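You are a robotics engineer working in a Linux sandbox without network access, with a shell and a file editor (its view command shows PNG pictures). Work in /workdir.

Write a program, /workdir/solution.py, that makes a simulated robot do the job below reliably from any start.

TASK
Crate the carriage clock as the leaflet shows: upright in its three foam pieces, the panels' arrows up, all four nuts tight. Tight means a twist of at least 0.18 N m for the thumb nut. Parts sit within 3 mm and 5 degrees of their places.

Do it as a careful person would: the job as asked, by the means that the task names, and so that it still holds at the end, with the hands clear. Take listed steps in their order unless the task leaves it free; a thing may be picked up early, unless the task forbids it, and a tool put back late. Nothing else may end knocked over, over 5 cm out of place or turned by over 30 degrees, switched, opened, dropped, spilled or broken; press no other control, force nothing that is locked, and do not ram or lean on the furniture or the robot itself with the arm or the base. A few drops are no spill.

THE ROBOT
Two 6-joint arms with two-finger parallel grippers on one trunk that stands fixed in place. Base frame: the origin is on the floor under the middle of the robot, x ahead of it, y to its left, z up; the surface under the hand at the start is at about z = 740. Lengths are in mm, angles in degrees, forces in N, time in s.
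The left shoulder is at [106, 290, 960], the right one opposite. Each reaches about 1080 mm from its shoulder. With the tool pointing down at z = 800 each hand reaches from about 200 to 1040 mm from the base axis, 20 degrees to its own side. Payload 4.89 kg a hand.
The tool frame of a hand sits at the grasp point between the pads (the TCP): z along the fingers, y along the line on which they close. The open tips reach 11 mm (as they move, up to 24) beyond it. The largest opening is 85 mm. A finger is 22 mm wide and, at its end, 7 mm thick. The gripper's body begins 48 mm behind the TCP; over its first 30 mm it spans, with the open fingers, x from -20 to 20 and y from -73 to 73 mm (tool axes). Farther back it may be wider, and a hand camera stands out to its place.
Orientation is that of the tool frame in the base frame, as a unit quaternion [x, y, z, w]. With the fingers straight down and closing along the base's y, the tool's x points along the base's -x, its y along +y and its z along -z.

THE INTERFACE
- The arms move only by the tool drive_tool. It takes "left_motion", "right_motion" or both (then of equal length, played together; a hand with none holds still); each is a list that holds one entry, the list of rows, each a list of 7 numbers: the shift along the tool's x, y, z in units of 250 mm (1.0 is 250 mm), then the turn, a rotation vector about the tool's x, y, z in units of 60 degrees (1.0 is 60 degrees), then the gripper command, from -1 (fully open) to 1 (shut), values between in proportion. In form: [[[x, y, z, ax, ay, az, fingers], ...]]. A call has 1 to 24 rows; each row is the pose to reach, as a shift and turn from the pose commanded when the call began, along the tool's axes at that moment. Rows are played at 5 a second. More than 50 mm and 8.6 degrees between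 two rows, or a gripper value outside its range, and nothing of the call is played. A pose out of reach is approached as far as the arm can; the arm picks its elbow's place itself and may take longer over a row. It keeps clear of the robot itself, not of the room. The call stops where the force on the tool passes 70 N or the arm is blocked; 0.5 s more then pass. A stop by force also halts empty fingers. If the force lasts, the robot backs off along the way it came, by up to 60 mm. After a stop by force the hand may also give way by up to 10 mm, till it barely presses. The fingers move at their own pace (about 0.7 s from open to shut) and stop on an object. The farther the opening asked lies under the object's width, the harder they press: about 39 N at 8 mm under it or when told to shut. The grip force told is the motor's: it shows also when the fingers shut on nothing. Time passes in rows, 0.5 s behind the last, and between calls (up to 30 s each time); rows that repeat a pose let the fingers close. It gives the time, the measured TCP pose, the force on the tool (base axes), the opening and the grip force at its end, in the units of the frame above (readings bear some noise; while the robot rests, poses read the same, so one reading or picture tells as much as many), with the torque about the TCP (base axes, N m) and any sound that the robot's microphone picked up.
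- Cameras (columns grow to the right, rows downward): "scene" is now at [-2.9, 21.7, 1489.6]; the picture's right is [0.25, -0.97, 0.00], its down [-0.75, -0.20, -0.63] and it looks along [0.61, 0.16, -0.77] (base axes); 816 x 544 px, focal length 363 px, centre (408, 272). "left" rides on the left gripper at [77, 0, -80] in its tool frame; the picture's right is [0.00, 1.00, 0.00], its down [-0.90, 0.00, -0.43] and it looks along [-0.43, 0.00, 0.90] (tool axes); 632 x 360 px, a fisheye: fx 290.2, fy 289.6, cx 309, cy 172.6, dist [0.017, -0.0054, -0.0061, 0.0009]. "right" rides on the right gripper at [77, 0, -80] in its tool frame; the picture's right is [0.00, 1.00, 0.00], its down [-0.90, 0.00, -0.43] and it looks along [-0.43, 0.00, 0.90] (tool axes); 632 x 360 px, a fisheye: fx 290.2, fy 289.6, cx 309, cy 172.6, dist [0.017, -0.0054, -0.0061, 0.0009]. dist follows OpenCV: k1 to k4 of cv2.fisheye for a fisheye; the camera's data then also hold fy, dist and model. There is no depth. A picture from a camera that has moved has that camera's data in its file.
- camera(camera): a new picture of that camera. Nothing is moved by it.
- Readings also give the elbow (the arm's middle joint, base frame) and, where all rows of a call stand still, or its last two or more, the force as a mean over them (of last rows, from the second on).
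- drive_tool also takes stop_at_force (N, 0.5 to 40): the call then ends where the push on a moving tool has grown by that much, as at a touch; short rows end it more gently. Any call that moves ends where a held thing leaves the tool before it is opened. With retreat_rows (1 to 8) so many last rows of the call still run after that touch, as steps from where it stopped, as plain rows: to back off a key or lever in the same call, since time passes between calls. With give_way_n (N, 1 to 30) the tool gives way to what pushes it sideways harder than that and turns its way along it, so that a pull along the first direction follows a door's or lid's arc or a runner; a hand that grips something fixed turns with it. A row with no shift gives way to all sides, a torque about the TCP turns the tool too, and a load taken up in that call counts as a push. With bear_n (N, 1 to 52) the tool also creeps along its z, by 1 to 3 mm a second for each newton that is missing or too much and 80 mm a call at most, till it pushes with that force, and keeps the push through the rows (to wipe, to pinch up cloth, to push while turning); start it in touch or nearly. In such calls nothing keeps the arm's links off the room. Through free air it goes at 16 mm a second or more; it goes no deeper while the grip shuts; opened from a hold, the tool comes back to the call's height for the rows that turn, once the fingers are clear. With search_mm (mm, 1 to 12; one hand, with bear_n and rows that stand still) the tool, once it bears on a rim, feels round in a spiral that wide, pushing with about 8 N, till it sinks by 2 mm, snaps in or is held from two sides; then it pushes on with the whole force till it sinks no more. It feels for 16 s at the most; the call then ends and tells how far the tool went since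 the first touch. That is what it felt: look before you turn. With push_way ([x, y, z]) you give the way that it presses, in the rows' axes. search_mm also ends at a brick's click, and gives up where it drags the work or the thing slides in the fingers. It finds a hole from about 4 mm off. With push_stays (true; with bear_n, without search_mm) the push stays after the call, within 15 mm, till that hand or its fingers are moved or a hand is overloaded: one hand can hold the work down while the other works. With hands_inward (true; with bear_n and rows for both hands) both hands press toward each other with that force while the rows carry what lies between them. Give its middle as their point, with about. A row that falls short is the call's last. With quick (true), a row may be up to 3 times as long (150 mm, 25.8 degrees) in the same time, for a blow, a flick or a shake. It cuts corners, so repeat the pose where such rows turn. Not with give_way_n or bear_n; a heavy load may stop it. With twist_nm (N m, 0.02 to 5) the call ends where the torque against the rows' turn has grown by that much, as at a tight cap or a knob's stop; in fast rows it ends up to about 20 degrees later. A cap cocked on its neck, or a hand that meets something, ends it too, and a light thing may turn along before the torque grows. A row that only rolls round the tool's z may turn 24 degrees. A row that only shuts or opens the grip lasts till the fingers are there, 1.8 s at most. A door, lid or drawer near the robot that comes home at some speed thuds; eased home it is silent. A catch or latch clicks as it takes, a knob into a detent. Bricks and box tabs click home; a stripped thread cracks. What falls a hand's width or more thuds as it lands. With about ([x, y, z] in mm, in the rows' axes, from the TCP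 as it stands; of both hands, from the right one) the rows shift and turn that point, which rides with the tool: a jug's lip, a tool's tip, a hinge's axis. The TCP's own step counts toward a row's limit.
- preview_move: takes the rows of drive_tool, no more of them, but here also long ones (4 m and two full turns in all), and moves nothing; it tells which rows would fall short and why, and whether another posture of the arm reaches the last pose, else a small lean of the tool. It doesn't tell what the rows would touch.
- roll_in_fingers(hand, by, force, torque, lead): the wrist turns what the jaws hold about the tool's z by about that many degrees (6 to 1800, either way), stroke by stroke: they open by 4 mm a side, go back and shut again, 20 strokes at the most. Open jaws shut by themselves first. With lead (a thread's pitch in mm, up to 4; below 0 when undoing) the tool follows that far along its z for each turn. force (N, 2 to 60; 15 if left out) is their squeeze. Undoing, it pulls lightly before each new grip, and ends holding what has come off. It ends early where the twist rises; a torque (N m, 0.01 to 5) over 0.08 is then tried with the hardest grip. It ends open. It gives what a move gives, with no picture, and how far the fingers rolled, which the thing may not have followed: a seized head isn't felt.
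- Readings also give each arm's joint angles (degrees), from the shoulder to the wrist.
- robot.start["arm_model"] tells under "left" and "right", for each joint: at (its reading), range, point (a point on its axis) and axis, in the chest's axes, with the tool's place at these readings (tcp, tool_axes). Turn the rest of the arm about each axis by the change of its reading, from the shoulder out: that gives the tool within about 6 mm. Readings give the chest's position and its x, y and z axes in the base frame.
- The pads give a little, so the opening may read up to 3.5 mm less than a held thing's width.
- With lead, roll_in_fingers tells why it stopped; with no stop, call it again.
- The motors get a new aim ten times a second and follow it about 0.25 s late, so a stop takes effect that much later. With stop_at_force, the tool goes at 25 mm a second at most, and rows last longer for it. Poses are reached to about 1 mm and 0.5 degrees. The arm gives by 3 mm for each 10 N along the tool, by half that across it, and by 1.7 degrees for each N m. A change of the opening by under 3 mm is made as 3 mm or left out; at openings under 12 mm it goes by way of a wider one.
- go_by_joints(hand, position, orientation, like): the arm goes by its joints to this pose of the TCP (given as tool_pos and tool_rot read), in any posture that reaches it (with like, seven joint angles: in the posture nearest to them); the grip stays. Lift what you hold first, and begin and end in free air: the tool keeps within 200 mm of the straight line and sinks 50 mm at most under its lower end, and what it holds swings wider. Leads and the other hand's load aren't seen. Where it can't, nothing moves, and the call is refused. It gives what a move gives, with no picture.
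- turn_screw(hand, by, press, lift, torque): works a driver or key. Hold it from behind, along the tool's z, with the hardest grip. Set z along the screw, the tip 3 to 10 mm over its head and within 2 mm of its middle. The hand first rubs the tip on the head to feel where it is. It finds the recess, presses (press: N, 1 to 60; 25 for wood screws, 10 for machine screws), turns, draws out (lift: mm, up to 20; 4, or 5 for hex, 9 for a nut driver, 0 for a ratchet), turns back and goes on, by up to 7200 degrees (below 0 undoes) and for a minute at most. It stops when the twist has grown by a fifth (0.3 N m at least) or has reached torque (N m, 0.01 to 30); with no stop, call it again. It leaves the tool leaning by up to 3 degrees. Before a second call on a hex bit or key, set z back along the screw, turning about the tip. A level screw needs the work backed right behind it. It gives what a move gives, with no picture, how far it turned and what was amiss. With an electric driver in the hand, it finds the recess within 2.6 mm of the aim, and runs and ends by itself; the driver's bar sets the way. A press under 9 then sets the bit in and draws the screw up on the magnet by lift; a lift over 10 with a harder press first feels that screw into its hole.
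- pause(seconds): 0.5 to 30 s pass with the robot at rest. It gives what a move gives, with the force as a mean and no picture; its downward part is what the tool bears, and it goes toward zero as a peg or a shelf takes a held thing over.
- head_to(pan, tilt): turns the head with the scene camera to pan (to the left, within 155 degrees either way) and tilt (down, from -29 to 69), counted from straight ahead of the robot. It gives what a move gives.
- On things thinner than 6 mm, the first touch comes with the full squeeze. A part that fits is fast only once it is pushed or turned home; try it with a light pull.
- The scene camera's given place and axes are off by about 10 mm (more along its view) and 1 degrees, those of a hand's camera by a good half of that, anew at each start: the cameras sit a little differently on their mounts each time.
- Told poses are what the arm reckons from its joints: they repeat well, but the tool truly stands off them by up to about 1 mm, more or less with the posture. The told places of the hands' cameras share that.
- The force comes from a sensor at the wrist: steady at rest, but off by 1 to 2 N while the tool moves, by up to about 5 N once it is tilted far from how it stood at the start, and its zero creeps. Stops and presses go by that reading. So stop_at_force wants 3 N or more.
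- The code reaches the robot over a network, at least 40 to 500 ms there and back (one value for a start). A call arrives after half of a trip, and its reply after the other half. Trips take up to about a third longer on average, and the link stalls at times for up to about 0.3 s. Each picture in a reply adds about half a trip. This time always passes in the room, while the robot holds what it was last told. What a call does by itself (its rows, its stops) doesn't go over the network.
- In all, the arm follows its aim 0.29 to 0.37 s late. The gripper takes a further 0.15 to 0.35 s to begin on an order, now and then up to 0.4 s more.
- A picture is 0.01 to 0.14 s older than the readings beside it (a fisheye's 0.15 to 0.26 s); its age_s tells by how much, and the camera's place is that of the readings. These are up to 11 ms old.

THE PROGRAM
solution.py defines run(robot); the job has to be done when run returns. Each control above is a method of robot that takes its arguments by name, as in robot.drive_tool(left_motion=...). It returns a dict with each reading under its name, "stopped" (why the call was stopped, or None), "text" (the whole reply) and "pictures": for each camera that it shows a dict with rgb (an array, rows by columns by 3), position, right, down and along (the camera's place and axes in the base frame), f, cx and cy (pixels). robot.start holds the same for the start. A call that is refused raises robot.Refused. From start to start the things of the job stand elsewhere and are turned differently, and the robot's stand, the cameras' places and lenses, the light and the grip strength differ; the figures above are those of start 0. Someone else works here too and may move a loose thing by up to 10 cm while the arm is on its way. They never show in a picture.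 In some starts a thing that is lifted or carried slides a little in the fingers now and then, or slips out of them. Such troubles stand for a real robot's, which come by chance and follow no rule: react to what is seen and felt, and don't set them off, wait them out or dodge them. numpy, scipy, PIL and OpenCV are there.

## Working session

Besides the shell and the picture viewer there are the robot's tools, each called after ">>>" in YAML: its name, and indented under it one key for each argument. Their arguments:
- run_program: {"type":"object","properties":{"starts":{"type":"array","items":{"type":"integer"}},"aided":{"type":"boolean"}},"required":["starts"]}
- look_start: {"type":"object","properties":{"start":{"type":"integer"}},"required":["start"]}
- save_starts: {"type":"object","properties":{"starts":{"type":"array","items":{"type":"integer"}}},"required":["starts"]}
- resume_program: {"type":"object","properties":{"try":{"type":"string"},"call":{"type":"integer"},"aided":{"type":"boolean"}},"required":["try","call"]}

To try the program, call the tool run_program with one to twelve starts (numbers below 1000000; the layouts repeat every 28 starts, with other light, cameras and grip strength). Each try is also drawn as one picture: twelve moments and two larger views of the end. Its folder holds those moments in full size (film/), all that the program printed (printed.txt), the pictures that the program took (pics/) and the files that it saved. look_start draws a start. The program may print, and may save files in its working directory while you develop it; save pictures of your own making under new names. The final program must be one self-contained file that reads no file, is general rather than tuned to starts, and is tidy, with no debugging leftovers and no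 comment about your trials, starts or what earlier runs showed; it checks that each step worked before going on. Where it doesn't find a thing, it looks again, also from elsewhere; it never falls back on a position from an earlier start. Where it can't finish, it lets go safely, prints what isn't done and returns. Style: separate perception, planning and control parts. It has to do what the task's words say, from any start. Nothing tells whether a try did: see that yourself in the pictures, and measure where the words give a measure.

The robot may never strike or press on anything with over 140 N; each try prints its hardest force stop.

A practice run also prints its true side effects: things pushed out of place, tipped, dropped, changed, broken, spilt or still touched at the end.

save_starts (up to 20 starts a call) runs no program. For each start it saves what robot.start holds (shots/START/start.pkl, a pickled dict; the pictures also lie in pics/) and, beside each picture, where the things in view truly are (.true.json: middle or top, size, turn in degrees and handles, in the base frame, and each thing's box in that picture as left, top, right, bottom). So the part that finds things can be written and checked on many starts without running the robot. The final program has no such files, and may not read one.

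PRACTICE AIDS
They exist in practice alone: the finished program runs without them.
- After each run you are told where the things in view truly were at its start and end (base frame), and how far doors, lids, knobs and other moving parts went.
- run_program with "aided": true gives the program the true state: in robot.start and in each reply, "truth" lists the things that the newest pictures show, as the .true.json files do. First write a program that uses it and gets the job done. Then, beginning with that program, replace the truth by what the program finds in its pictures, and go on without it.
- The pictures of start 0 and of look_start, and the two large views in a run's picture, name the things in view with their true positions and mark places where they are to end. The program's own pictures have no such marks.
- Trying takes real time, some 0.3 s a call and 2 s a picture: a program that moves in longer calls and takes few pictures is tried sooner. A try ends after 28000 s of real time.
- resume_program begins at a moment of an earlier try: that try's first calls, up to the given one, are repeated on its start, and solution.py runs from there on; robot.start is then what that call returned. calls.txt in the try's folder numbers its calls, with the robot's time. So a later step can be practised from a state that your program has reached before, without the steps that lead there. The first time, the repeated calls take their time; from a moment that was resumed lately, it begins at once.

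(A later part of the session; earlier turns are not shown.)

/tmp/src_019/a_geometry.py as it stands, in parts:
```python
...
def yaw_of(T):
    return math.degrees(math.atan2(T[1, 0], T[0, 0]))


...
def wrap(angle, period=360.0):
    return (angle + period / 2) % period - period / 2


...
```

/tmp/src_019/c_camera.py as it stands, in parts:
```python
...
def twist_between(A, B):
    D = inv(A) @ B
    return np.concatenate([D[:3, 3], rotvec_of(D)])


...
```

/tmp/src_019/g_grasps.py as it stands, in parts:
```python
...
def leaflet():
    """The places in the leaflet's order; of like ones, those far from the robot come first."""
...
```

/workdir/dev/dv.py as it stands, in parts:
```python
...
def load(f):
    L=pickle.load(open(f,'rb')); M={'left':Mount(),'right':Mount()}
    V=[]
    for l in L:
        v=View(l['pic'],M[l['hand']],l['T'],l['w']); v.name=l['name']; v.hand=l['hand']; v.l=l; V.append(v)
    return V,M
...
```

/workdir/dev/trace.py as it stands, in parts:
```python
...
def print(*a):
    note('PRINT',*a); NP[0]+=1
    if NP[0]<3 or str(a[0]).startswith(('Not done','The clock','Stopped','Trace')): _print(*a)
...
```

```bash
cd /workdir; for a in "57 pad" "57 bar" "65 bar" "58 clock" "56 panel" "60 panel"; do set -- $a; echo "--- $a"; W=200 dev/lg 019 $1 | sed 's/ c\[[^]]*\]//' | grep -B11 "PRINT $2" | cut -c1-190; done
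```

```text
--- 57 pad
   #289 drive l  13 t 769.3 [480.6 489.1 945.7] F[0.6 -1.0 0.7] w 58.5 0.1   e[1.3 1.0 -0.5] a0.3
   #290 drive l saf=5 3 t 773.8 [480.3 488.0 859.7] F[0.8 -1.0 0.4] w 58.5 0.1   e[1.0 -0.1 0.7] a0.3
  view 99 l
  track pad [0.71] [-0.44  1.2  -0.2  -0.    0.   -0.01]
   #292 drive l saf=4.0 2 t 777.5 [480.2 488.1 805.3] F[0.7 -1.5 0.7] w 58.5 0.1   e[-0.4 -0.1 -0.5] a0.2
  view 100 l
  track pad [0.43 0.41 0.4] [-0.05  0.03 -0.02 -0.    0.    0.05]
   #294 drive l saf=4.0 7 t 780.9 [480.7 488.4 779.2] F[0.6 -0.7 0.0] w 58.5 0.1 r4 (left hand): TOUCH  
  short [ -0.01   0.16 -15.43   0.16   0.33  -0.28]
   #295 drive l  8 t 783.5 [481.2 488.4 849.3] F[0.9 -1.3 -0.5] w 58.5 0.1   e[0.1 -0.1 0.1] a0.0
SETBACK fetch the fingers did not get to the pad
PRINT pad: the fingers did not get to the pad
--- 57 bar
   #369 drive r saf=4.0 2 t 968.4 [580.3 -90.0 808.3] F[0.3 0.2 -0.2] w 41.7 0.0   e[0.2 0.0 0.3] a0.4
  view 127 r
  track bar [0.87] [-0.12  0.03  0.06  0.    0.   -0.01]
   #371 drive r saf=4.0 9 t 972.3 [580.0 -89.3 766.1] F[0.5 0.2 -0.6] w 41.7 0.2   e[-0.2 0.6 -0.0] a0.5
  short [-0.6   0.17  0.    0.16 -0.16  0.42]
   #372 drive r  2 t 974.2 [580.0 -89.3 766.3] F[0.5 0.2 -0.3] w 24.0 38.5   e[0.0 0.0 0.2] a0.0
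   #373 drive r saf=4.0 7 t 978.3 [579.3 -89.5 847.3] F[0.1 0.4 -0.4] w 0.0 31.3 r4 (right hand): the held thing left the tool  
  view 128 r
  load bar [0.13 0.13 0.16 0.12 0.16 0.13 0.12 0.13] [ 0.31  0.03  9.92 -0.   -0.16  0.19]
   #375 drive r  2 t 981.1 [579.4 -89.5 847.3] F[0.4 0.4 -0.6] w 42.3 0.1   e[0.1 0.0 0.0] a0.0
SETBACK fetch the bar left the fingers
PRINT bar: the bar left the fingers
--- 65 bar
   #304 drive r  5 t 835.0 [591.3 -93.0 883.6] F[0.6 -1.0 -0.3] w 32.0 0.0   e[0.7 0.4 -0.3] a0.4
   #305 drive r saf=5 1 t 836.9 [590.0 -93.3 861.7] F[1.3 -0.9 -0.2] w 32.0 0.1   e[-0.6 0.1 0.1] a0.5
  view 107 r
  track bar [0.86] [-0.48  1.11 -0.32  0.01  0.02  0.06]
   #307 drive r saf=4.0 2 t 840.8 [590.9 -93.1 808.4] F[0.9 -0.9 0.4] w 32.0 0.0   e[-0.8 -0.2 0.1] a0.5
  view 108 r
  track bar [0.86] [-0.08 -0.09  0.22 -0.    0.01 -0.03]
   #309 drive r saf=4.0 8 t 844.4 [592.5 -92.3 775.1] F[0.8 -1.0 0.5] w 32.5 0.2 r7 (right hand): TOUCH  
  short [-0.48 -0.91 -8.6  -0.16 -0.15 -0.15]
   #310 drive r  8 t 847.1 [591.8 -92.5 844.9] F[0.6 -0.9 -0.6] w 32.5 0.0   e[-0.9 -0.0 -0.2] a0.2
SETBACK fetch the fingers did not get to the bar
PRINT bar: the fingers did not get to the bar
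--- 58 clock
  crate [0.71] 852 [ 0.2   0.    0.23 -0.02 -0.07  0.03]
  track cradle [0.79] [-0.03 -0.01 -0.26 -0.13  0.13  0.01]
  seated cradle 0.77 False [-0.18  0.13 -0.   -0.    0.    0.37]
===== 1 clock call 56 t 113.3 real 368
== plan clock left slot [743 302 776] tilt 0 lean 0 heading 68 open 68 68 cost 3.89
   #57 drive l  18 t 118.5 [577.4 302.5 945.8] F[-0.5 -0.5 0.8] w 67.5 0.2   e[1.9 -0.1 -0.6] a0.4
   #58 drive l  8 t 121.0 [743.4 302.9 892.8] F[0.3 -0.7 0.4] w 67.5 0.0   e[0.0 0.3 0.1] a0.2
  view 32 l
  track clock [0.12 0.01 0.48] [ 18.82 -12.09   0.31  -0.05  -0.08  -0.25]
   #60 drive l  4 t 123.1 [743.1 302.9 897.6] F[0.5 0.4 0.4] w 67.5 0.2   e[-0.3 0.0 -0.2] a0.1
SETBACK fetch the clock lies otherwise than planned
PRINT clock: the clock lies otherwise than planned
== plan clock left slot [761 315 777] tilt 0 lean 0 heading 67 open 68 68 cost 3.66
   #61 drive l  16 t 127.2 [761.7 315.4 893.1] F[-0.4 -0.1 0.3] w 67.5 0.1   e[0.2 0.2 0.1] a0.1
  view 33 l
  track clock [0.0 -0.11 0.03] [ 29.01 -26.21   0.53  -0.04   0.16  -4.02]
   #63 drive l  4 t 129.3 [761.4 315.5 898.3] F[-0.6 -0.1 0.4] w 67.5 0.0   e[-0.3 0.1 0.2] a0.0
SETBACK fetch the clock is not where it was
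PRINT clock: the clock is not where it was
--- 56 panel
  view 93 l
  crate [0.74] 1307 [-0.53  0.41  0.5   0.08 -0.05  0.03]
  track panel [0.88] [ 0.61  0.01 -1.03  0.02 -0.22  0.01]
  seated panel 0.86 False [-0.31 -1.21 -0.    0.   -0.    0.03]
===== 9 panel call 257 t 668.5 real 1302
== plan panel left slot [ 463 -217  801] tilt 0 lean 0 heading 82 open 22 22 cost 10.71
   #258 drive l  16 t 677.0 [463.6 -217.3 954.5] F[0.0 0.2 0.6] w 21.8 0.0   e[0.9 0.0 -1.5] a0.4
  view 94 l
  track panel [0.51 0.63 0.49] [ 0.49 -6.88 -0.15 -0.33 -0.39 -0.25]
   #260 drive l  4 t 679.5 [463.5 -217.2 959.4] F[-0.5 -0.4 0.2] w 21.8 0.1   e[-0.1 0.1 -0.1] a0.1
SETBACK fetch the panel lies otherwise than planned
PRINT panel: the panel lies otherwise than planned
--
  view 100 l
  crate [0.77] 1305 [-0.36 -0.1   0.53 -0.07 -0.06  0.27]
  track panel [0.91] [-0.11 -0.01 -0.11 -0.01  0.07  0.01]
  seated panel 0.91 False [-0.1  -0.4  -0.    0.   -0.   -0.04]
===== 10 panel call 282 t 738.5 real 1413
== plan panel left slot [ 423 -211  800] tilt 1 lean 0 heading 82 open 22 22 cost 11.31
   #283 drive l  16 t 744.4 [424.0 -212.9 953.2] F[0.6 0.2 0.6] w 21.8 0.1   e[-0.7 -0.3 -2.7] a0.2
  view 101 l
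  track panel [0.38 0.53 0.79] [-1.77 -7.02 -0.97  3.87 -0.01 -0.16]
   #285 drive l  4 t 746.9 [424.1 -212.8 958.7] F[-0.1 -0.3 0.3] w 21.8 0.0   e[0.1 0.1 0.5] a0.1
SETBACK fetch the panel lies otherwise than planned
PRINT panel: the panel lies otherwise than planned
--- 60 panel
  view 96 r
  crate [0.79] 1170 [-0.13 -0.18  0.09  0.   -0.13  0.01]
  track panel [0.91] [ 0.36 -0.03 -0.65 -0.02 -0.22 -0.01]
  seated panel 0.91 False [-0.43 -0.22 -0.    0.   -0.    0.21]
===== 10 panel call 284 t 770.3 real 1416
== plan panel right slot [ 522 -230  800] tilt 1 lean 0 heading 84 open 22 22 cost 9.39
   #285 drive r  20 t 776.9 [522.3 -230.2 957.0] F[-0.1 1.0 0.3] w 21.9 0.1   e[0.9 -0.0 1.1] a0.2
  view 97 r
  track panel [0.34 0.36 0.45] [-19.73  -1.84   0.41   5.16   1.13  -4.64]
   #287 drive r  4 t 779.5 [522.3 -229.8 961.9] F[-0.2 0.6 0.0] w 21.9 0.0   e[0.1 0.4 -0.1] a0.0
SETBACK fetch the panel lies otherwise than planned
PRINT panel: the panel lies otherwise than planned
== plan panel right slot [ 527 -249  801] tilt 5 lean 0 heading 80 open 22 22 cost 9.12
   #288 drive r  5 t 782.4 [540.5 -248.6 955.8] F[-0.3 0.4 -0.6] w 21.9 0.1   e[-0.0 -0.1 0.3] a0.5
  view 98 r
  track panel [0.43 0.4 0.76] [ 18.62 -13.08   0.49  -2.86   0.35   4.37]
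   #290 drive r  4 t 785.0 [540.2 -248.4 959.8] F[-0.2 0.7 -0.5] w 21.9 0.0   e[-0.7 0.2 -1.0] a0.0
SETBACK fetch the panel lies otherwise than planned
PRINT panel: the panel lies otherwise than planned
```

```bash
cd /workdir; for r in 019 015; do for d in runs/${r}_start*; do s=${d##*start}; echo -n "$r $s: "; W=200 dev/lg $r $s | sed 's/ c\[[^]]*\]//' | awk '/== plan/{k=$3} /short/{f=1; next} f==1&&/drive/{ if(k=="cradle"||k=="collar"||k=="pad"){match($0,/F\[[^]]*\] w [0-9.]+ [0-9.]+/); printf "%s %s | ",k,substr($0,RSTART,RLENGTH)}; f=0}'; echo; done; done; sed -n '/#46 /p' runs/019_start69/log.txt; grep -n "^4[5-7] \|^ *4[5-7][ :]" runs/019_start69/calls.txt | cut -c1-300
```

```text
019 56: cradle F[0.0 0.2 -0.4] w 14.8 0.0 | cradle F[-0.1 0.0 0.4] w 41.4 0.1 | collar F[0.2 0.2 1.0] w 39.2 0.0 | pad F[-0.2 -0.1 0.1] w 77.7 0.1 | 
019 57: cradle F[0.0 -1.5 0.9] w 42.0 0.0 | collar F[0.5 -1.4 0.4] w 42.0 0.1 | pad F[0.9 -1.3 -0.5] w 58.5 0.1 | pad F[0.1 -0.9 -0.2] w 78.0 0.0 | 
019 58: cradle F[0.2 0.4 1.1] w 43.2 0.1 | collar F[0.1 0.2 0.8] w 42.9 0.1 | 
019 59: cradle F[-0.4 -0.1 0.5] w 42.9 0.0 | collar F[-0.5 0.9 0.1] w 42.2 0.1 | 
019 60: cradle F[-0.3 -0.1 0.1] w 42.3 0.0 | collar F[-0.3 0.3 -0.4] w 42.3 0.0 | pad F[-0.2 -0.4 0.0] w 77.7 0.0 | 
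019 61: cradle F[0.7 -0.4 0.2] w 42.8 0.0 | collar F[0.7 -0.1 0.1] w 42.8 0.1 | pad F[0.2 -0.1 -0.3] w 78.0 0.0 | 
019 63: cradle F[-1.0 0.6 -0.2] w 42.2 0.2 | collar F[-0.2 -0.2 0.3] w 41.1 0.0 | 
019 64: cradle F[0.0 -1.0 0.3] w 42.2 0.1 | collar F[-0.4 -0.7 0.1] w 41.9 0.0 | 
019 65: cradle F[-0.4 0.0 -0.3] w 40.8 0.0 | collar F[-0.4 0.1 0.2] w 40.8 0.0 | pad F[-0.3 0.0 -0.6] w 77.5 0.2 | 
019 66: cradle F[-0.2 0.4 0.3] w 42.4 0.0 | collar F[0.1 0.2 0.5] w 41.2 0.1 | 
019 69: cradle F[-0.1 -0.5 1.8] w 34.8 0.3 | cradle F[-0.1 -0.2 0.5] w 42.4 0.1 | collar F[-0.1 0.2 -0.4] w 42.0 0.0 | pad F[-0.1 0.8 0.8] w 78.4 0.0 | 
019 70: cradle F[0.6 0.3 0.4] w 14.8 0.1 | cradle F[0.4 0.2 0.7] w 41.6 0.2 | collar F[0.2 -0.1 0.6] w 42.0 0.0 | pad F[-0.1 0.0 0.7] w 78.1 0.1 | 
015 0: cradle F[0.1 -0.6 -0.1] w 42.4 0.1 | collar F[0.3 -0.1 2.2] w 41.6 0.1 | 
015 1: cradle F[0.1 -0.4 -0.1] w 40.3 0.1 | collar F[0.0 0.3 1.3] w 39.6 0.0 | 
015 12: cradle F[0.0 -0.4 0.8] w 41.5 0.0 | collar F[0.3 0.6 1.7] w 41.5 0.1 | collar F[0.9 -0.7 2.7] w 41.1 0.1 | pad F[-0.8 0.4 0.4] w 77.5 0.1 | 
015 13: cradle F[-0.1 -0.4 0.3] w 43.1 0.0 | collar F[0.4 0.5 2.3] w 41.2 0.0 | pad F[0.2 -0.5 0.7] w 78.1 0.0 | 
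015 14: cradle F[-0.4 -0.3 0.6] w 42.5 0.1 | cradle F[0.2 -0.2 -0.3] w 15.3 0.1 | cradle F[0.2 -0.2 0.5] w 42.5 0.2 | collar F[-0.4 0.0 2.5] w 40.8 0.0 | 
015 17: cradle F[-0.4 -0.3 0.4] w 42.0 0.1 | collar F[-0.2 -0.2 1.3] w 41.2 0.1 | pad F[0.3 -0.7 -0.4] w 77.5 0.0 | 
015 22: cradle F[-0.9 -0.1 0.0] w 43.1 0.0 | collar F[-1.4 0.2 3.5] w 41.6 0.0 | pad F[-1.4 -0.7 0.8] w 78.3 0.1 | pad F[-1.2 -0.5 0.1] w 78.3 0.0 | 
015 24: cradle F[-0.8 0.8 -0.5] w 42.5 0.2 | collar F[-0.2 -0.9 1.0] w 41.9 0.1 | collar F[-0.6 -0.5 1.2] w 40.9 0.1 | pad F[-1.4 -1.1 0.0] w 78.5 0.1 | 
015 3: cradle F[0.5 0.6 0.0] w 40.9 0.1 | collar F[0.2 0.8 1.0] w 41.5 0.0 | 
015 5: cradle F[0.0 0.8 0.3] w 42.8 0.1 | collar F[0.3 -0.2 2.2] w 41.2 0.1 | 
015 6: cradle F[-0.5 0.4 0.5] w 42.0 0.1 | collar F[-0.4 -0.1 1.2] w 40.9 0.0 | pad F[-0.5 -0.4 0.1] w 78.1 0.1 | 
015 9: cradle F[0.4 -0.6 0.5] w 41.2 0.2 | collar F[0.9 0.0 1.3] w 41.2 0.0 | 
   #46 drive l  2 t 103.9 [569.3 329.2 779.4] F[-0.1 -0.5 1.8] w 34.8 0.3   e[-0.1 -0.1 -0.2] c[0.2 -0.5 0.2] a0.0 M [0.02, -0.03, 0.0]
45:45 101.1 s drive_tool
46:46 103.9 s drive_tool
47:47 106.2 s drive_tool
```

```bash
cd /workdir; cat > dev/posts.py <<'EOF'
from dv import *
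import glob,sys
np.set_printoptions(precision=1,suppress=True,linewidth=200)
for d in sorted(glob.glob(f'/workdir/runs/{sys.argv[1]}_start*')):
    print(d.split('/')[-1])
    seat=[l.split('[')[1].strip(']\n').split() for l in open(d+'/log.txt') if l.startswith('  seated post')]
    print('   seated   ',np.array([float(s[5]) for s in seat]))
    for n in (7,8,9,10,11,12):
        try: st=pickle.load(open(d+'/state_%02d.pkl'%n,'rb'))
        except: continue
        P=[T for k,T,on in st['bodies'] if k=='post']; Q=[T for k,T,on in st['bodies'] if k=='panel' and on]
        sl=leaflet()
        print('   before %2d'%n,np.array([wrap(yaw_of(T),90) for T in P]),'  panels',np.array([twist_between(s.T,T)[[0,1,5]] for s,T in zip(sl[7:11],Q)]).tolist() and ' '.join(str(twist_between(s.T,T)[[0,1,5]]) for s,T in zip(sl[7:11],Q)))
EOF
dev/py dev/posts.py 019
```

```text
019_start56
   seated    [ 0.4 -0.5 -0.3  0.3]Traceback (most recent call last):
  File "/workdir/dev/posts.py", line 12, in <module>
    sl=leaflet()
       ^^^^^^^
NameError: name 'leaflet' is not defined
```

```bash
cd /workdir; sed -i 's/^from dv import \*/from dv import *\nfrom g_grasps import */' dev/posts.py; dev/py dev/posts.py 019 | grep -v "before  [89]"
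```

```text
019_start56
   seated    [ 0.4 -0.5 -0.3  0.3]
   before  7 [ 0.1  0.4 -0.6  0.3]   panels []
   before 10 [ 2.  -0.9 -1.9  0.2]   panels [-0.5  1.2 -0.4] [-0.1 -0.8 -0.3] [-0.1 -0.4 -0. ]
   before 11 [ 1.6 -0.3 -0.6 -2. ]   panels [ 0.1  1.6 -0.5] [ 0.1 -0.5 -0.4] [-0.1 -0.3 -0.1] [-0.2  0.3 -0.2]
   before 12 [ 0.4 -0.3 -1.4 -2.4]   panels [ 0.   1.1 -0.3] [ 0.3 -1.1 -0.1] [-0.8 -0.9  0.3] [ 0.5  0.5 -0.1]
019_start57
   seated    [ 0.3 -0.4 -0.3  0.2]
   before  7 [ 0.3 -0.2 -0.5  0.2]   panels []
   before 10 [ 0.  -3.4  0.2 -0.1]   panels [-0.2  0.9 -0.1] [ 0.7  0.7 -0.1] [0.3 1.  0.3]
   before 11 [-0.1 -5.1  0.9  0.1]   panels [0.3 1.1 0.1] [0.6 0.2 0.3] [-0.4  0.8  0.6] [ 0.3  0.2 -0. ]
   before 12 [-0.  -0.8  0.5 -0.6]   panels [0.  1.3 0.1] [-0.6  0.2 -0.1] [-0.3  0.4  0.4] [-0.1  0.3 -0. ]
019_start58
   seated    [-0.4  0.4 -0.  -0.3]
   before  7 [ 0.1  0.3 -0.3 -0.3]   panels []
   before 10 [ 0.3 -0.  -1.7 -2.3]   panels [-0.3  0.9 -0.3] [-0.2  0.4 -0.4] [-0.1 -0.8 -0.4]
019_start59
   seated    [ 0.1  0.  -1.2  0.2]
   before  7 [-0.1  0.5 -0.8  0.2]   panels []
019_start60
   seated    [ 0.1  0.1 -0.6  0.5]
   before  7 [ 0.1  0.5 -0.9  0.5]   panels []
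   before 10 [-0.5  1.8 -0.3 -0.4]   panels [-0.7  0.2 -0.5] [ 1.   0.4 -0. ] [-0.4 -0.2  0.2]
   before 11 [ 0.5  2.3 -2.5 -0.3]   panels [ 0.1  0.7 -0.6] [ 0.5 -0.3 -0.2] [-0.2 -0.7 -0. ] [-0.4 -0.5 -0.1]
   before 12 [ 0.1  0.4 -2.4 -0.1]   panels [-0.   0.1 -0.6] [-0.9 -0.3 -0.2] [-0.4 -0.7 -0.1] [ 0.7 -0.7  0. ]
019_start61
   seated    [ 0.1  0.8 -0.2 -0.1]
   before  7 [-0.3  0.3  0.  -0.1]   panels []
   before 10 [-0.3 -2.3 -0.4 -1.4]   panels [-0.6  0.   0.1] [-0.1  0.3  0.2] [-0.1  1.   0.5]
   before 11 [ 0.8 -2.1 -0.5 -1.6]   panels [-0.1  0.9  0.1] [0.3 0.2 0.3] [0.1 0.7 0.6] [-0.2  0.9  0.5]
   before 12 [ 0.1 -0.3 -1.  -1.9]   panels [-0.   0.4  0.2] [ 0.4 -0.2 -0. ] [ 0.4 -0.7  0.7] [-0.4  0.2 -0.4]
019_start63
   seated    [-0.  -0.6 -0.2 -0.7]
   before  7 [-0.3 -0.   0.2 -0.7]   panels []
019_start64
   seated    [ 0.5  0.2 -0.4  0.2]
   before  7 [-0.1  0.1 -0.5  0.2]   panels []
019_start65
   seated    [ 0.4 -0.1 -0.4  0.6]
   before  7 [ 0.1  0.5 -0.2  0.6]   panels []
   before 10 [ 1.4 -0.6 -0.2  0.3]   panels [ 0.2  0.9 -0.5] [-0.5 -0.3 -0.3] [ 0.5 -0.4 -0. ]
   before 11 [ 1.9  0.  -0.6  0.1]   panels [ 1.   0.9 -0.2] [-0.8 -1.2 -0.2] [ 0.5 -0.7  0.1] [-0.2 -0.9  0.1]
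   before 12 [ 0.1 -0.5  0.4 -0.2]   panels [0.1 1.1 0.1] [-0.5 -0.5 -0.2] [-0.3 -0.4  0.3] [-0.8 -0.6  0.3]
019_start66
   seated    [ 0.3 -0.2  1.3 -0.5]
   before  7 [-0.4  0.5  0.6 -0.5]   panels []
   before 10 [ 0.2 -0.   0.7 -0.8]   panels [ 0.1  0.1 -0.4] [ 0.4  0.7 -0.5] [-0.4  0.1 -0.3]
019_start69
   seated    [ 0.3 -0.3 -0.5 -0.3]
   before  7 [-0.  -0.4 -0.2 -0.3]   panels []
   before 10 [ 0.1  0.7 -1.2 -1. ]   panels [-0.3 -1.  -0.2] [ 0.2 -0.  -0.3] [ 0.1 -0.9 -0.4]
   before 11 [ 1.4  1.2  0.  -1.3]   panels [-0.  -0.1 -0.1] [ 0.7 -0.6 -0.3] [-0.1 -1.1 -0.2] [-0.3  0.4 -0.1]
   before 12 [ 0.1  0.1 -0.2 -0.5]   panels [-0.  -0.2 -0. ] [-0.  -0.5 -0.4] [-0.2 -1.3 -0.1] [-0.8  0.4 -0. ]
019_start70
   seated    [ 0.1 -0.  -0.2 -0.3]
   before  7 [-0.3 -0.5 -0.  -0.4]   panels []
   before 10 [ 0.2 -3.9 -0.4  0.3]   panels [-0.1  0.8  0.8] [ 1.1 -0.2  0.1] [ 0.   0.4 -0.1]
   before 11 [-0.1 -3.2  0.5 -0.6]   panels [0.2 1.2 1. ] [ 1.1 -0.5  0.3] [0.7 0.3 0.3] [0.1 0.5 0.1]
   before 12 [ 0.2 -0.1  0.9 -2.5]   panels [0.  1.7 0. ] [-0.4 -0.1 -0.1] [-0.5 -0.4  0.5] [ 0.3  1.2 -0.1]
```

```bash
cd /workdir; for s in 56 57 60 61 65 69 70; do echo "--- $s"; grep -h "rolled" runs/019_start$s/log.txt | cut -c1-330 | awk 'NR<=3 || /twist|stop/' | head -8 | cut -c1-300; done | head -50; W=260 dev/lg 019 70 "===== 18" | sed 's/ c\[[^]]*\]//' | cut -c1-260
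```

```text
--- 56
   #410 roll_ l by=1080 lead=1.0 torque=0.3 0 t 1148.0 [652.3 280.3 924.1] F[0.0 -0.3 0.6] w 38.5 0.0  {'fingers rolled': 1050.0, 'strokes': 7}  M [0.05, 0.0, -0.03]
  rolled t: 1148.0 left_tool_pos: [652.3, 280.3, 924.1] left_tool_rot: [0.972, 0.237, -0.001, 0.0] left_force: [0.0, -0.3, 0.6] left_mean force: [0.16, -0.46, -0.05] left_ft_torque: [0.05, 0.0, -0.03] left_grip_width: 38.5 left_finger_force: 0.0 left_joint angles: [0.5, 20.9, 0.0, 98.2, 119.0, 90.0,
   #412 roll_ l by=1080 lead=1.0 torque=0.3 0 t 1214.5 [652.1 280.2 924.6] F[0.1 -0.4 0.2] w 38.9 0.0  {'fingers rolled': 900.0, 'strokes': 6}  M [0.09, 0.02, -0.01]
   #413 roll_ l by=1080 lead=1.0 torque=0.3 0 t 1249.9 [652.4 280.0 924.7] F[-0.1 -0.3 0.7] w 38.5 0.0 the twist at the wrist rose to the torque asked for {'fingers rolled': 227.0, 'strokes': 4}  M [0.08, -0.02, 0.0]
   #461 roll_ l by=1080 lead=1.0 torque=0.3 0 t 1538.0 [641.9 144.7 921.8] F[-0.5 -0.4 0.1] w 38.9 0.0 the twist at the wrist rose to the torque asked for {'fingers rolled': 201.0, 'strokes': 4}  M [0.08, -0.1, -0.02]
   #498 roll_ l by=1080 lead=1.0 torque=0.3 0 t 1792.4 [515.6 292.1 925.4] F[-0.4 -0.8 0.3] w 39.6 0.1 the twist at the wrist rose to the torque asked for {'fingers rolled': 201.0, 'strokes': 4}  M [0.14, -0.05, 0.01]
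   #560 roll_ l by=1080 lead=1.0 torque=0.3 0 t 2069.1 [503.7 156.0 923.8] F[-0.9 -0.5 -0.4] w 39.6 0.0 the twist at the wrist rose to the torque asked for {'fingers rolled': 181.0, 'strokes': 4}  M [0.1, -0.1, 0.0]
--- 57
   #424 roll_ l by=1080 lead=1.0 torque=0.3 0 t 1180.4 [644.8 162.6 922.1] F[1.3 -0.2 1.9] w 38.4 0.1  {'fingers rolled': 1080.0, 'strokes': 7}  M [0.0, 0.23, 0.0]
  rolled t: 1180.4 left_tool_pos: [644.8, 162.6, 922.1] left_tool_rot: [0.994, 0.112, -0.005, 0.0] left_force: [1.3, -0.2, 1.9] left_mean force: [1.05, -0.4, 1.22] left_ft_torque: [0.0, 0.23, 0.0] left_grip_width: 38.4 left_finger_force: 0.1 left_joint angles: [11.6, 24.9, 0.0, 92.5, 116.8, 89.9, -1
   #426 roll_ l by=1080 lead=1.0 torque=0.3 0 t 1244.2 [645.5 162.8 922.9] F[1.1 -0.1 0.8] w 38.8 0.0  {'fingers rolled': 900.0, 'strokes': 6}  M [-0.01, 0.21, 0.0]
   #427 roll_ l by=1080 lead=1.0 torque=0.3 0 t 1279.3 [644.7 162.7 922.8] F[2.2 -1.0 0.6] w 38.8 0.1 the twist at the wrist rose to the torque asked for {'fingers rolled': 182.0, 'strokes': 4}  M [0.11, 0.36, -0.01]
   #449 roll_ l by=1080 lead=1.0 torque=0.3 0 t 1492.9 [640.4 26.4 922.2] F[1.2 -0.6 0.9] w 38.8 0.1 the twist at the wrist rose to the torque asked for {'fingers rolled': 181.0, 'strokes': 4}  M [0.07, 0.2, 0.01]
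   #486 roll_ l by=1080 lead=1.0 torque=0.3 0 t 1749.6 [508.5 168.1 923.6] F[1.0 -0.3 0.5] w 39.6 0.1 the twist at the wrist rose to the torque asked for {'fingers rolled': 229.0, 'strokes': 4}  M [0.04, 0.18, 0.01]
   #537 roll_ l by=1080 lead=1.0 torque=0.3 0 t 2036.3 [502.3 32.0 923.4] F[1.5 0.5 0.7] w 38.8 0.0 the twist at the wrist rose to the torque asked for {'fingers rolled': 203.0, 'strokes': 4}  M [-0.08, 0.23, 0.02]
--- 60
   #413 roll_ l by=1080 lead=1.0 torque=0.3 0 t 1178.8 [637.2 272.6 922.9] F[-0.7 -0.6 0.0] w 38.7 0.0  {'fingers rolled': 1040.0, 'strokes': 7}  M [0.07, -0.13, 0.0]
  rolled t: 1178.8 left_tool_pos: [637.2, 272.6, 922.9] left_tool_rot: [0.973, 0.229, 0.006, -0.002] left_force: [-0.7, -0.6, 0.0] left_mean force: [-0.67, -0.54, -0.1] left_ft_torque: [0.07, -0.13, 0.0] left_grip_width: 38.7 left_finger_force: 0.0 left_joint angles: [1.5, 19.2, 0.0, 101.1, 121.0, 9
   #415 roll_ l by=1080 lead=1.0 torque=0.3 0 t 1242.5 [638.2 273.0 924.6] F[-1.1 -0.8 0.1] w 38.7 0.1  {'fingers rolled': 900.0, 'strokes': 6}  M [0.07, -0.18, 0.01]
   #416 roll_ l by=1080 lead=1.0 torque=0.3 0 t 1278.2 [638.1 273.2 924.3] F[-0.6 -0.3 0.3] w 38.4 0.1 the twist at the wrist rose to the torque asked for {'fingers rolled': 229.0, 'strokes': 4}  M [0.01, -0.13, 0.01]
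   #452 roll_ l by=1080 lead=1.0 torque=0.3 0 t 1529.7 [638.3 136.0 923.3] F[-0.7 -0.8 -0.7] w 38.7 0.1 the twist at the wrist rose to the torque asked for {'fingers rolled': 209.0, 'strokes': 4}  M [0.08, -0.15, -0.01]
   #473 roll_ l by=1080 lead=1.0 torque=0.3 0 t 1737.1 [502.1 272.1 922.1] F[-0.7 -0.9 -0.2] w 38.7 0.1 the twist at the wrist rose to the torque asked for {'fingers rolled': 203.0, 'strokes': 4}  M [0.1, -0.13, -0.01]
   #510 roll_ l by=1080 lead=1.0 torque=0.3 0 t 1998.9 [498.2 135.1 924.3] F[0.0 -0.4 -0.5] w 38.7 0.1 the twist at the wrist rose to the torque asked for {'fingers rolled': 181.0, 'strokes': 4}  M [0.03, -0.05, 0.0]
--- 61
   #370 roll_ l by=1080 lead=1.0 torque=0.3 0 t 1026.4 [640.0 262.2 923.6] F[0.5 0.1 -0.4] w 40.8 0.1  {'fingers rolled': 1050.0, 'strokes': 7}  M [0.01, 0.04, -0.01]
  rolled t: 1026.4 left_tool_pos: [640.0, 262.2, 923.6] left_tool_rot: [0.964, 0.266, 0.007, -0.002] left_force: [0.5, 0.1, -0.4] left_mean force: [0.38, 0.4, -0.35] left_ft_torque: [0.01, 0.04, -0.01] left_grip_width: 40.8 left_finger_force: 0.1 left_joint angles: [2.5, 19.8, 0.0, 100.1, 120.6, 90.
   #372 roll_ l by=1080 lead=1.0 torque=0.3 0 t 1091.5 [640.3 262.8 923.5] F[0.7 0.6 -0.1] w 40.0 0.1  {'fingers rolled': 900.0, 'strokes': 6}  M [-0.07, 0.1, -0.02]
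   #373 roll_ l by=1080 lead=1.0 torque=0.3 0 t 1128.4 [640.0 263.0 923.4] F[1.0 0.0 -0.6] w 39.3 0.0 the twist at the wrist rose to the torque asked for {'fingers rolled': 253.0, 'strokes': 4}  M [0.02, 0.14, 0.0]
   #395 roll_ l by=1080 lead=1.0 torque=0.3 0 t 1340.8 [642.3 126.6 923.2] F[1.4 -0.7 -0.1] w 39.3 0.0 the twist at the wrist rose to the torque asked for {'fingers rolled': 181.0, 'strokes': 4}  M [0.11, 0.18, 0.0]
   #416 roll_ l by=1080 lead=1.0 torque=0.3 0 t 1545.7 [504.1 261.1 921.5] F[1.9 -1.1 -0.1] w 39.3 0.1 the twist at the wrist rose to the torque asked for {'fingers rolled': 202.0, 'strokes': 4}  M [0.17, 0.27, -0.04]
   #452 roll_ l by=1080 lead=1.0 torque=0.3 0 t 1803.3 [505.6 124.3 926.7] F[1.5 -1.1 0.5] w 39.3 0.0 the twist at the wrist rose to the torque asked for {'fingers rolled': 181.0, 'strokes': 4}  M [0.16, 0.2, -0.01]
--- 65
   #384 roll_ l by=1080 lead=1.0 torque=0.3 0 t 1107.2 [642.8 162.8 923.8] F[0.0 -0.6 -1.2] w 38.8 0.1  {'fingers rolled': 1060.0, 'strokes': 7}  M [0.09, 0.01, -0.01]
  rolled t: 1107.2 left_tool_pos: [642.8, 162.8, 923.8] left_tool_rot: [0.985, 0.174, 0.002, -0.004] left_force: [0.0, -0.6, -1.2] left_mean force: [-0.23, -0.36, -1.14] left_ft_torque: [0.09, 0.01, -0.01] left_grip_width: 38.8 left_finger_force: 0.1 left_joint angles: [11.9, 24.4, 0.0, 93.2, 117.6,
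   #386 roll_ l by=1080 lead=1.0 torque=0.3 0 t 1171.3 [642.4 164.8 924.6] F[-0.1 0.2 -0.7] w 38.8 0.2  {'fingers rolled': 900.0, 'strokes': 6}  M [-0.02, 0.0, -0.01]
   #387 roll_ l by=1080 lead=1.0 torque=0.3 0 t 1206.6 [642.4 164.8 924.4] F[-0.1 -0.5 -0.4] w 38.8 0.0 the twist at the wrist rose to the torque asked for {'fingers rolled': 203.0, 'strokes': 4}  M [0.08, -0.01, -0.04]
   #409 roll_ l by=1080 lead=1.0 torque=0.3 0 t 1422.5 [643.7 29.1 924.0] F[0.2 -0.1 -0.7] w 38.8 0.1 the twist at the wrist rose to the torque asked for {'fingers rolled': 203.0, 'strokes': 4}  M [0.05, 0.01, 0.0]
   #432 roll_ l by=1080 lead=1.0 torque=0.3 0 t 1638.6 [505.8 163.9 923.6] F[0.3 0.4 -0.9] w 38.8 0.0 the twist at the wrist rose to the torque asked for {'fingers rolled': 203.0, 'strokes': 4}  M [-0.02, 0.05, 0.02]
   #469 roll_ l by=1080 lead=1.0 torque=0.3 0 t 1911.2 [497.9 28.8 924.1] F[0.2 -0.2 -0.2] w 38.8 0.1 the twist at the wrist rose to the torque asked for {'fingers rolled': 203.0, 'strokes': 4}  M [0.04, 0.04, 0.02]
--- 69
   #399 roll_ l by=1080 lead=1.0 torque=0.3 0 t 1167.7 [741.6 212.9 923.7] F[-0.4 -0.2 0.0] w 40.0 0.0  {'fingers rolled': 1060.0, 'strokes': 7}  M [0.06, -0.05, -0.02]
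  rolled t: 1167.7 left_tool_pos: [741.6, 212.9, 923.7] left_tool_rot: [0.983, 0.185, -0.004, -0.001] left_force: [-0.4, -0.2, 0.0] left_mean force: [-0.19, 0.02, -0.04] left_ft_torque: [0.06, -0.05, -0.02] left_grip_width: 40.0 left_finger_force: 0.0 left_joint angles: [6.1, 34.0, 0.0, 77.8, 111.3,
   #401 roll_ l by=1080 lead=1.0 torque=0.3 0 t 1233.4 [741.8 213.4 924.6] F[-0.4 -0.1 -0.1] w 39.2 0.0  {'fingers rolled': 900.0, 'strokes': 6}  M [0.03, -0.03, -0.03]
   #402 roll_ l by=1080 lead=1.0 torque=0.3 0 t 1269.6 [742.0 213.1 923.7] F[-0.3 0.1 -0.1] w 39.2 0.1 the twist at the wrist rose to the torque asked for {'fingers rolled': 200.0, 'strokes': 4}  M [0.0, -0.04, -0.01]
   #423 roll_ l by=1080 lead=1.0 torque=0.3 0 t 1484.9 [743.6 78.3 923.4] F[-0.3 0.1 0.0] w 41.2 0.2 the twist at the wrist rose to the torque asked for {'fingers rolled': 199.0, 'strokes': 4}  M [-0.01, -0.04, -0.01]
   #445 roll_ l by=1080 lead=1.0 torque=0.3 0 t 1702.5 [604.9 211.9 925.4] F[-0.6 0.1 0.5] w 40.4 0.1 the twist at the wrist rose to the torque asked for {'fingers rolled': 204.0, 'strokes': 4}  M [-0.01, -0.08, -0.01]
   #467 roll_ l by=1080 lead=1.0 torque=0.3 0 t 1931.2 [605.7 76.4 922.2] F[-0.5 0.7 0.7] w 40.0 0.0 the twist at the wrist rose to the torque asked for {'fingers rolled': 229.0, 'strokes': 5}  M [-0.1, -0.07, -0.01]
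--- 70
   #459 roll_ l by=1080 lead=1.0 torque=0.3 0 t 1240.2 [793.7 162.4 924.6] F[-0.1 0.2 0.6] w 40.9 0.0  {'fingers rolled': 1060.0, 'strokes': 7}  M [-0.04, -0.01, 0.0]
===== 18 nut call 530 t 1878.0 real 3803
== plan nut left bench [640. 310. 740.] [587 138 746] tilt 0 lean -15 heading -50 open 44 44 cost 10.67
   #531 drive l  11 t 1911.5 [569.7 160.7 950.0] F[0.1 -0.2 1.0] w 43.5 0.0   e[0.4 0.2 0.5] a0.3
   #532 drive l saf=5 3 t 1915.9 [569.7 160.9 862.0] F[-0.4 -0.2 1.0] w 43.5 0.1   e[0.4 0.4 -0.7] a0.3
  view 166 l
  track nut [0.84] [ 0.07  1.14  0.62  0.   -0.   -0.16]
   #534 drive l saf=4.0 2 t 1919.3 [577.8 151.6 812.4] F[-0.4 0.2 1.3] w 43.5 0.0   e[-0.6 0.4 0.3] a0.4
  view 167 l
  track nut [0.82] [ 0.16 -0.23  0.05  0.    0.   -0.44]
   #536 drive l saf=4.0 8 t 1922.8 [586.0 142.4 771.8] F[-0.3 0.2 1.4] w 43.5 0.1   e[0.4 -0.2 0.2] a0.4
  short [-0.49  0.18 -0.1  -0.26  0.03  0.27]
   #537 drive l  2 t 1924.8 [586.0 142.6 771.7] F[-0.7 0.1 1.3] w 26.4 43.5   e[0.0 0.2 -0.1] a0.5
   #538 drive l saf=4.0 6 t 1932.6 [587.0 143.0 943.6] F[-0.1 0.0 0.6] w 26.4 43.6   e[1.0 0.4 -0.1] a0.4
  view 168 l
  load nut [0.69 0.66 0.16 0.59] [-0.53 -0.01 -0.    0.   -0.   -0.  ]
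   #540 drive l  9 t 1936.2 [638.7 313.6 954.4] F[-0.3 -0.4 0.9] w 26.4 43.7   e[-0.4 0.1 -0.3] a0.2
   #541 drive l saf=5 4 t 1943.4 [639.2 313.7 796.9] F[-0.5 -0.3 1.4] w 26.4 44.1   e[0.1 0.2 -0.2] a0.3
  view 169 l
  load nut [0.79 0.79 0.75 0.72] [-0.05 -0.01  0.    0.    0.   -0.  ]
   #543 drive l saf=3 14 t 1947.2 [639.1 313.5 771.9] F[0.2 -0.1 1.3] w 26.4 43.4 r12 (left hand): TOUCH  
  stands [ 0.04 -0.09 -0.15]
   #544 drive l  2 t 1949.0 [639.1 313.5 771.9] F[-0.3 -0.1 1.4] w 44.1 0.1   e[0.0 0.0 0.0] a0.0
   #545 drive l  11 t 1952.1 [639.4 313.2 832.2] F[-0.4 0.2 0.7] w 44.1 0.0   e[0.3 -0.3 0.3] a0.0
== plan nut left slot [640 310 748] tilt 0 lean 0 heading -0 open 44 44 cost 2.27
   #546 drive l  5 t 1954.9 [639.1 313.4 888.2] F[-0.4 -0.1 0.2] w 44.1 0.2   e[-0.3 0.2 0.4] a0.0
   #547 drive l  16 t 1959.0 [640.4 310.6 887.0] F[-0.7 -0.3 0.3] w 44.1 0.1   e[0.4 0.6 -0.8] a0.2
   #548 drive l saf=5 1 t 1961.0 [640.4 310.5 860.7] F[-0.6 -0.3 0.3] w 44.1 0.1   e[0.4 0.5 -0.7] a0.2
  view 170 l
  track nut [0.84] [-0.05  0.24 -0.33 -0.    0.    0.18]
   #550 drive l saf=4.0 2 t 1964.4 [639.8 310.3 808.2] F[-0.3 0.4 0.6] w 44.1 0.1   e[-0.3 0.1 0.1] a0.2
  view 171 l
  track nut [0.84] [ 0.27  0.09 -0.2  -0.    0.    0.6 ]
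   #552 drive l saf=4.0 9 t 1968.1 [640.5 310.6 765.7] F[-0.8 0.5 0.5] w 44.1 0.0   e[0.1 0.4 -0.2] a0.4
  short [-0.15  0.43  0.21 -0.34 -0.   -0.14]
   #553 drive l  2 t 1970.0 [640.5 310.6 765.7] F[-0.5 -0.3 0.5] w 25.6 43.7   e[0.0 0.0 0.0] a0.0
   #554 drive l saf=4.0 5 t 1975.9 [640.7 310.9 891.6] F[-0.5 0.3 -0.4] w 25.6 43.7   e[0.2 0.3 0.3] a0.1
  view 172 l
  load nut [0.63 0.65 0.62 0.58] [-1.59 -0.12  1.02  0.05 -0.   -0.  ]
   #556 drive l  15 t 1980.6 [654.0 25.2 961.7] F[-0.2 0.1 0.1] w 25.6 43.9   e[0.0 -0.6 0.0] a0.2
  view 173 l
  load nut [0.69 0.66 0.63 0.59] [-0.   -0.01  0.    0.    0.    0.  ]
  crate [0.74] 991 [-0.14  0.14 -0.13 -0.06 -0.   -0.12]
  off 0.88 [ -0.01   0.71 -11.5 ]
   #558 drive l saf=5 2 t 1982.9 [653.8 26.4 950.1] F[-0.1 0.3 0.4] w 25.6 44.1   e[-0.2 0.5 -0.1] a0.3
  view 174 l
  load nut [0.69 0.66 0.62 0.58] [ 0.01 -0.   -0.    0.    0.    0.  ]
  crate [0.74] 910 [-0.32 -0.03  0.16 -0.03  0.02  0.06]
  off 0.77 [ 0.14 -0.33  0.31]
   #560 drive l saf=4.0 13 t 1986.4 [653.6 26.5 938.1] F[-0.5 0.3 0.8] w 25.6 43.5 r7 (left hand): TOUCH  
  height 16.69
   #561 drive l bear_n=8.0 search_mm=2 2 t 1990.5 [655.1 26.6 925.6] F[-0.3 0.4 2.1] w 25.6 43.9 r2 (left hand): it sank and bears again or is held from two sides {'the left tool went since the first touch': [1.5 0.2 -12.5]} 
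   #562 roll_ l by=1080 lead=1.0 torque=0.3 0 t 2056.5 [655.0 26.6 923.0] F[-0.6 -0.6 0.2] w 38.8 0.0  {'fingers rolled': 1070.0 'strokes': 7} 
  rolled t: 2056.5 left_tool_pos: [655.0 26.6 923.0] left_tool_rot: [0.997 0.079 0.003 -0.003] left_force: [-0.6 -0.6 0.2] left_mean force: [-0.51 -0.33 0.28] left_ft_torque: [0.08 -0.08 0.01] left_grip_width: 38.8 left_finger_force: 0.0 left_joint angles: [22
   #563 drive l  1 t 2057.7 [654.9 26.5 925.6] F[-0.8 -0.5 0.2] w 38.8 0.0   e[-0.1 -0.1 0.1] a0.0
   #564 roll_ l by=1080 lead=1.0 torque=0.3 0 t 2122.1 [654.3 26.6 923.5] F[0.0 0.0 0.2] w 38.8 0.1  {'fingers rolled': 900.0 'strokes': 6} 
  rolled t: 2122.1 left_tool_pos: [654.3 26.6 923.5] left_tool_rot: [0.997 0.08 0.004 0.007] left_force: [0.0 0.0 0.2] left_mean force: [-0.13 0.08 0.22] left_ft_torque: [0.01 0.02 0.0] left_grip_width: 38.8 left_finger_force: 0.1 left_joint angles: [22.5 33.5
   #565 roll_ l by=1080 lead=1.0 torque=0.3 0 t 2157.8 [654.5 26.5 923.3] F[0.1 0.3 0.1] w 38.8 0.1 the twist at the wrist rose to the torque asked for {'fingers rolled': 200.0 'strokes': 4} 
  rolled t: 2157.8 left_tool_pos: [654.5 26.5 923.3] left_tool_rot: [0.191 0.982 -0.004 0.007] left_force: [0.1 0.3 0.1] left_mean force: [-0.07 0.28 0.33] left_ft_torque: [-0.03 0.03 -0.01] left_grip_width: 38.8 left_finger_force: 0.1 left_joint angles: [22.6
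   #566 drive l  2 t 2159.5 [654.5 26.5 923.3] F[-0.2 0.2 0.2] w 43.5 0.1   e[0.0 0.0 0.0] a0.0
   #567 drive l  11 t 2162.7 [654.4 26.8 982.9] F[-0.1 -0.1 0.0] w 43.5 0.1   e[-0.1 0.3 -0.4] a0.0
  view 175 l
  crate [0.76] 1141 [-0.46 -0.64  0.25 -0.02  0.02 -0.33]
  track nut [0.75] [ 0.48  0.82 -2.46 -0.51 -0.25 -0.18]
  seated nut 0.69 False [ 0.22  0.07 -0.   -0.    0.   -0.01]
   #569 drive l  20 t 2168.5 [398.5 699.4 1080.5] F[-0.5 -0.2 0.1] w 43.5 0.1   e[-1.5 -0.6 0.5] a0.5
PRINT The clock is crated.
END t 2168.5 real 4485
```

View /workdir/runs/019_start70/film.png

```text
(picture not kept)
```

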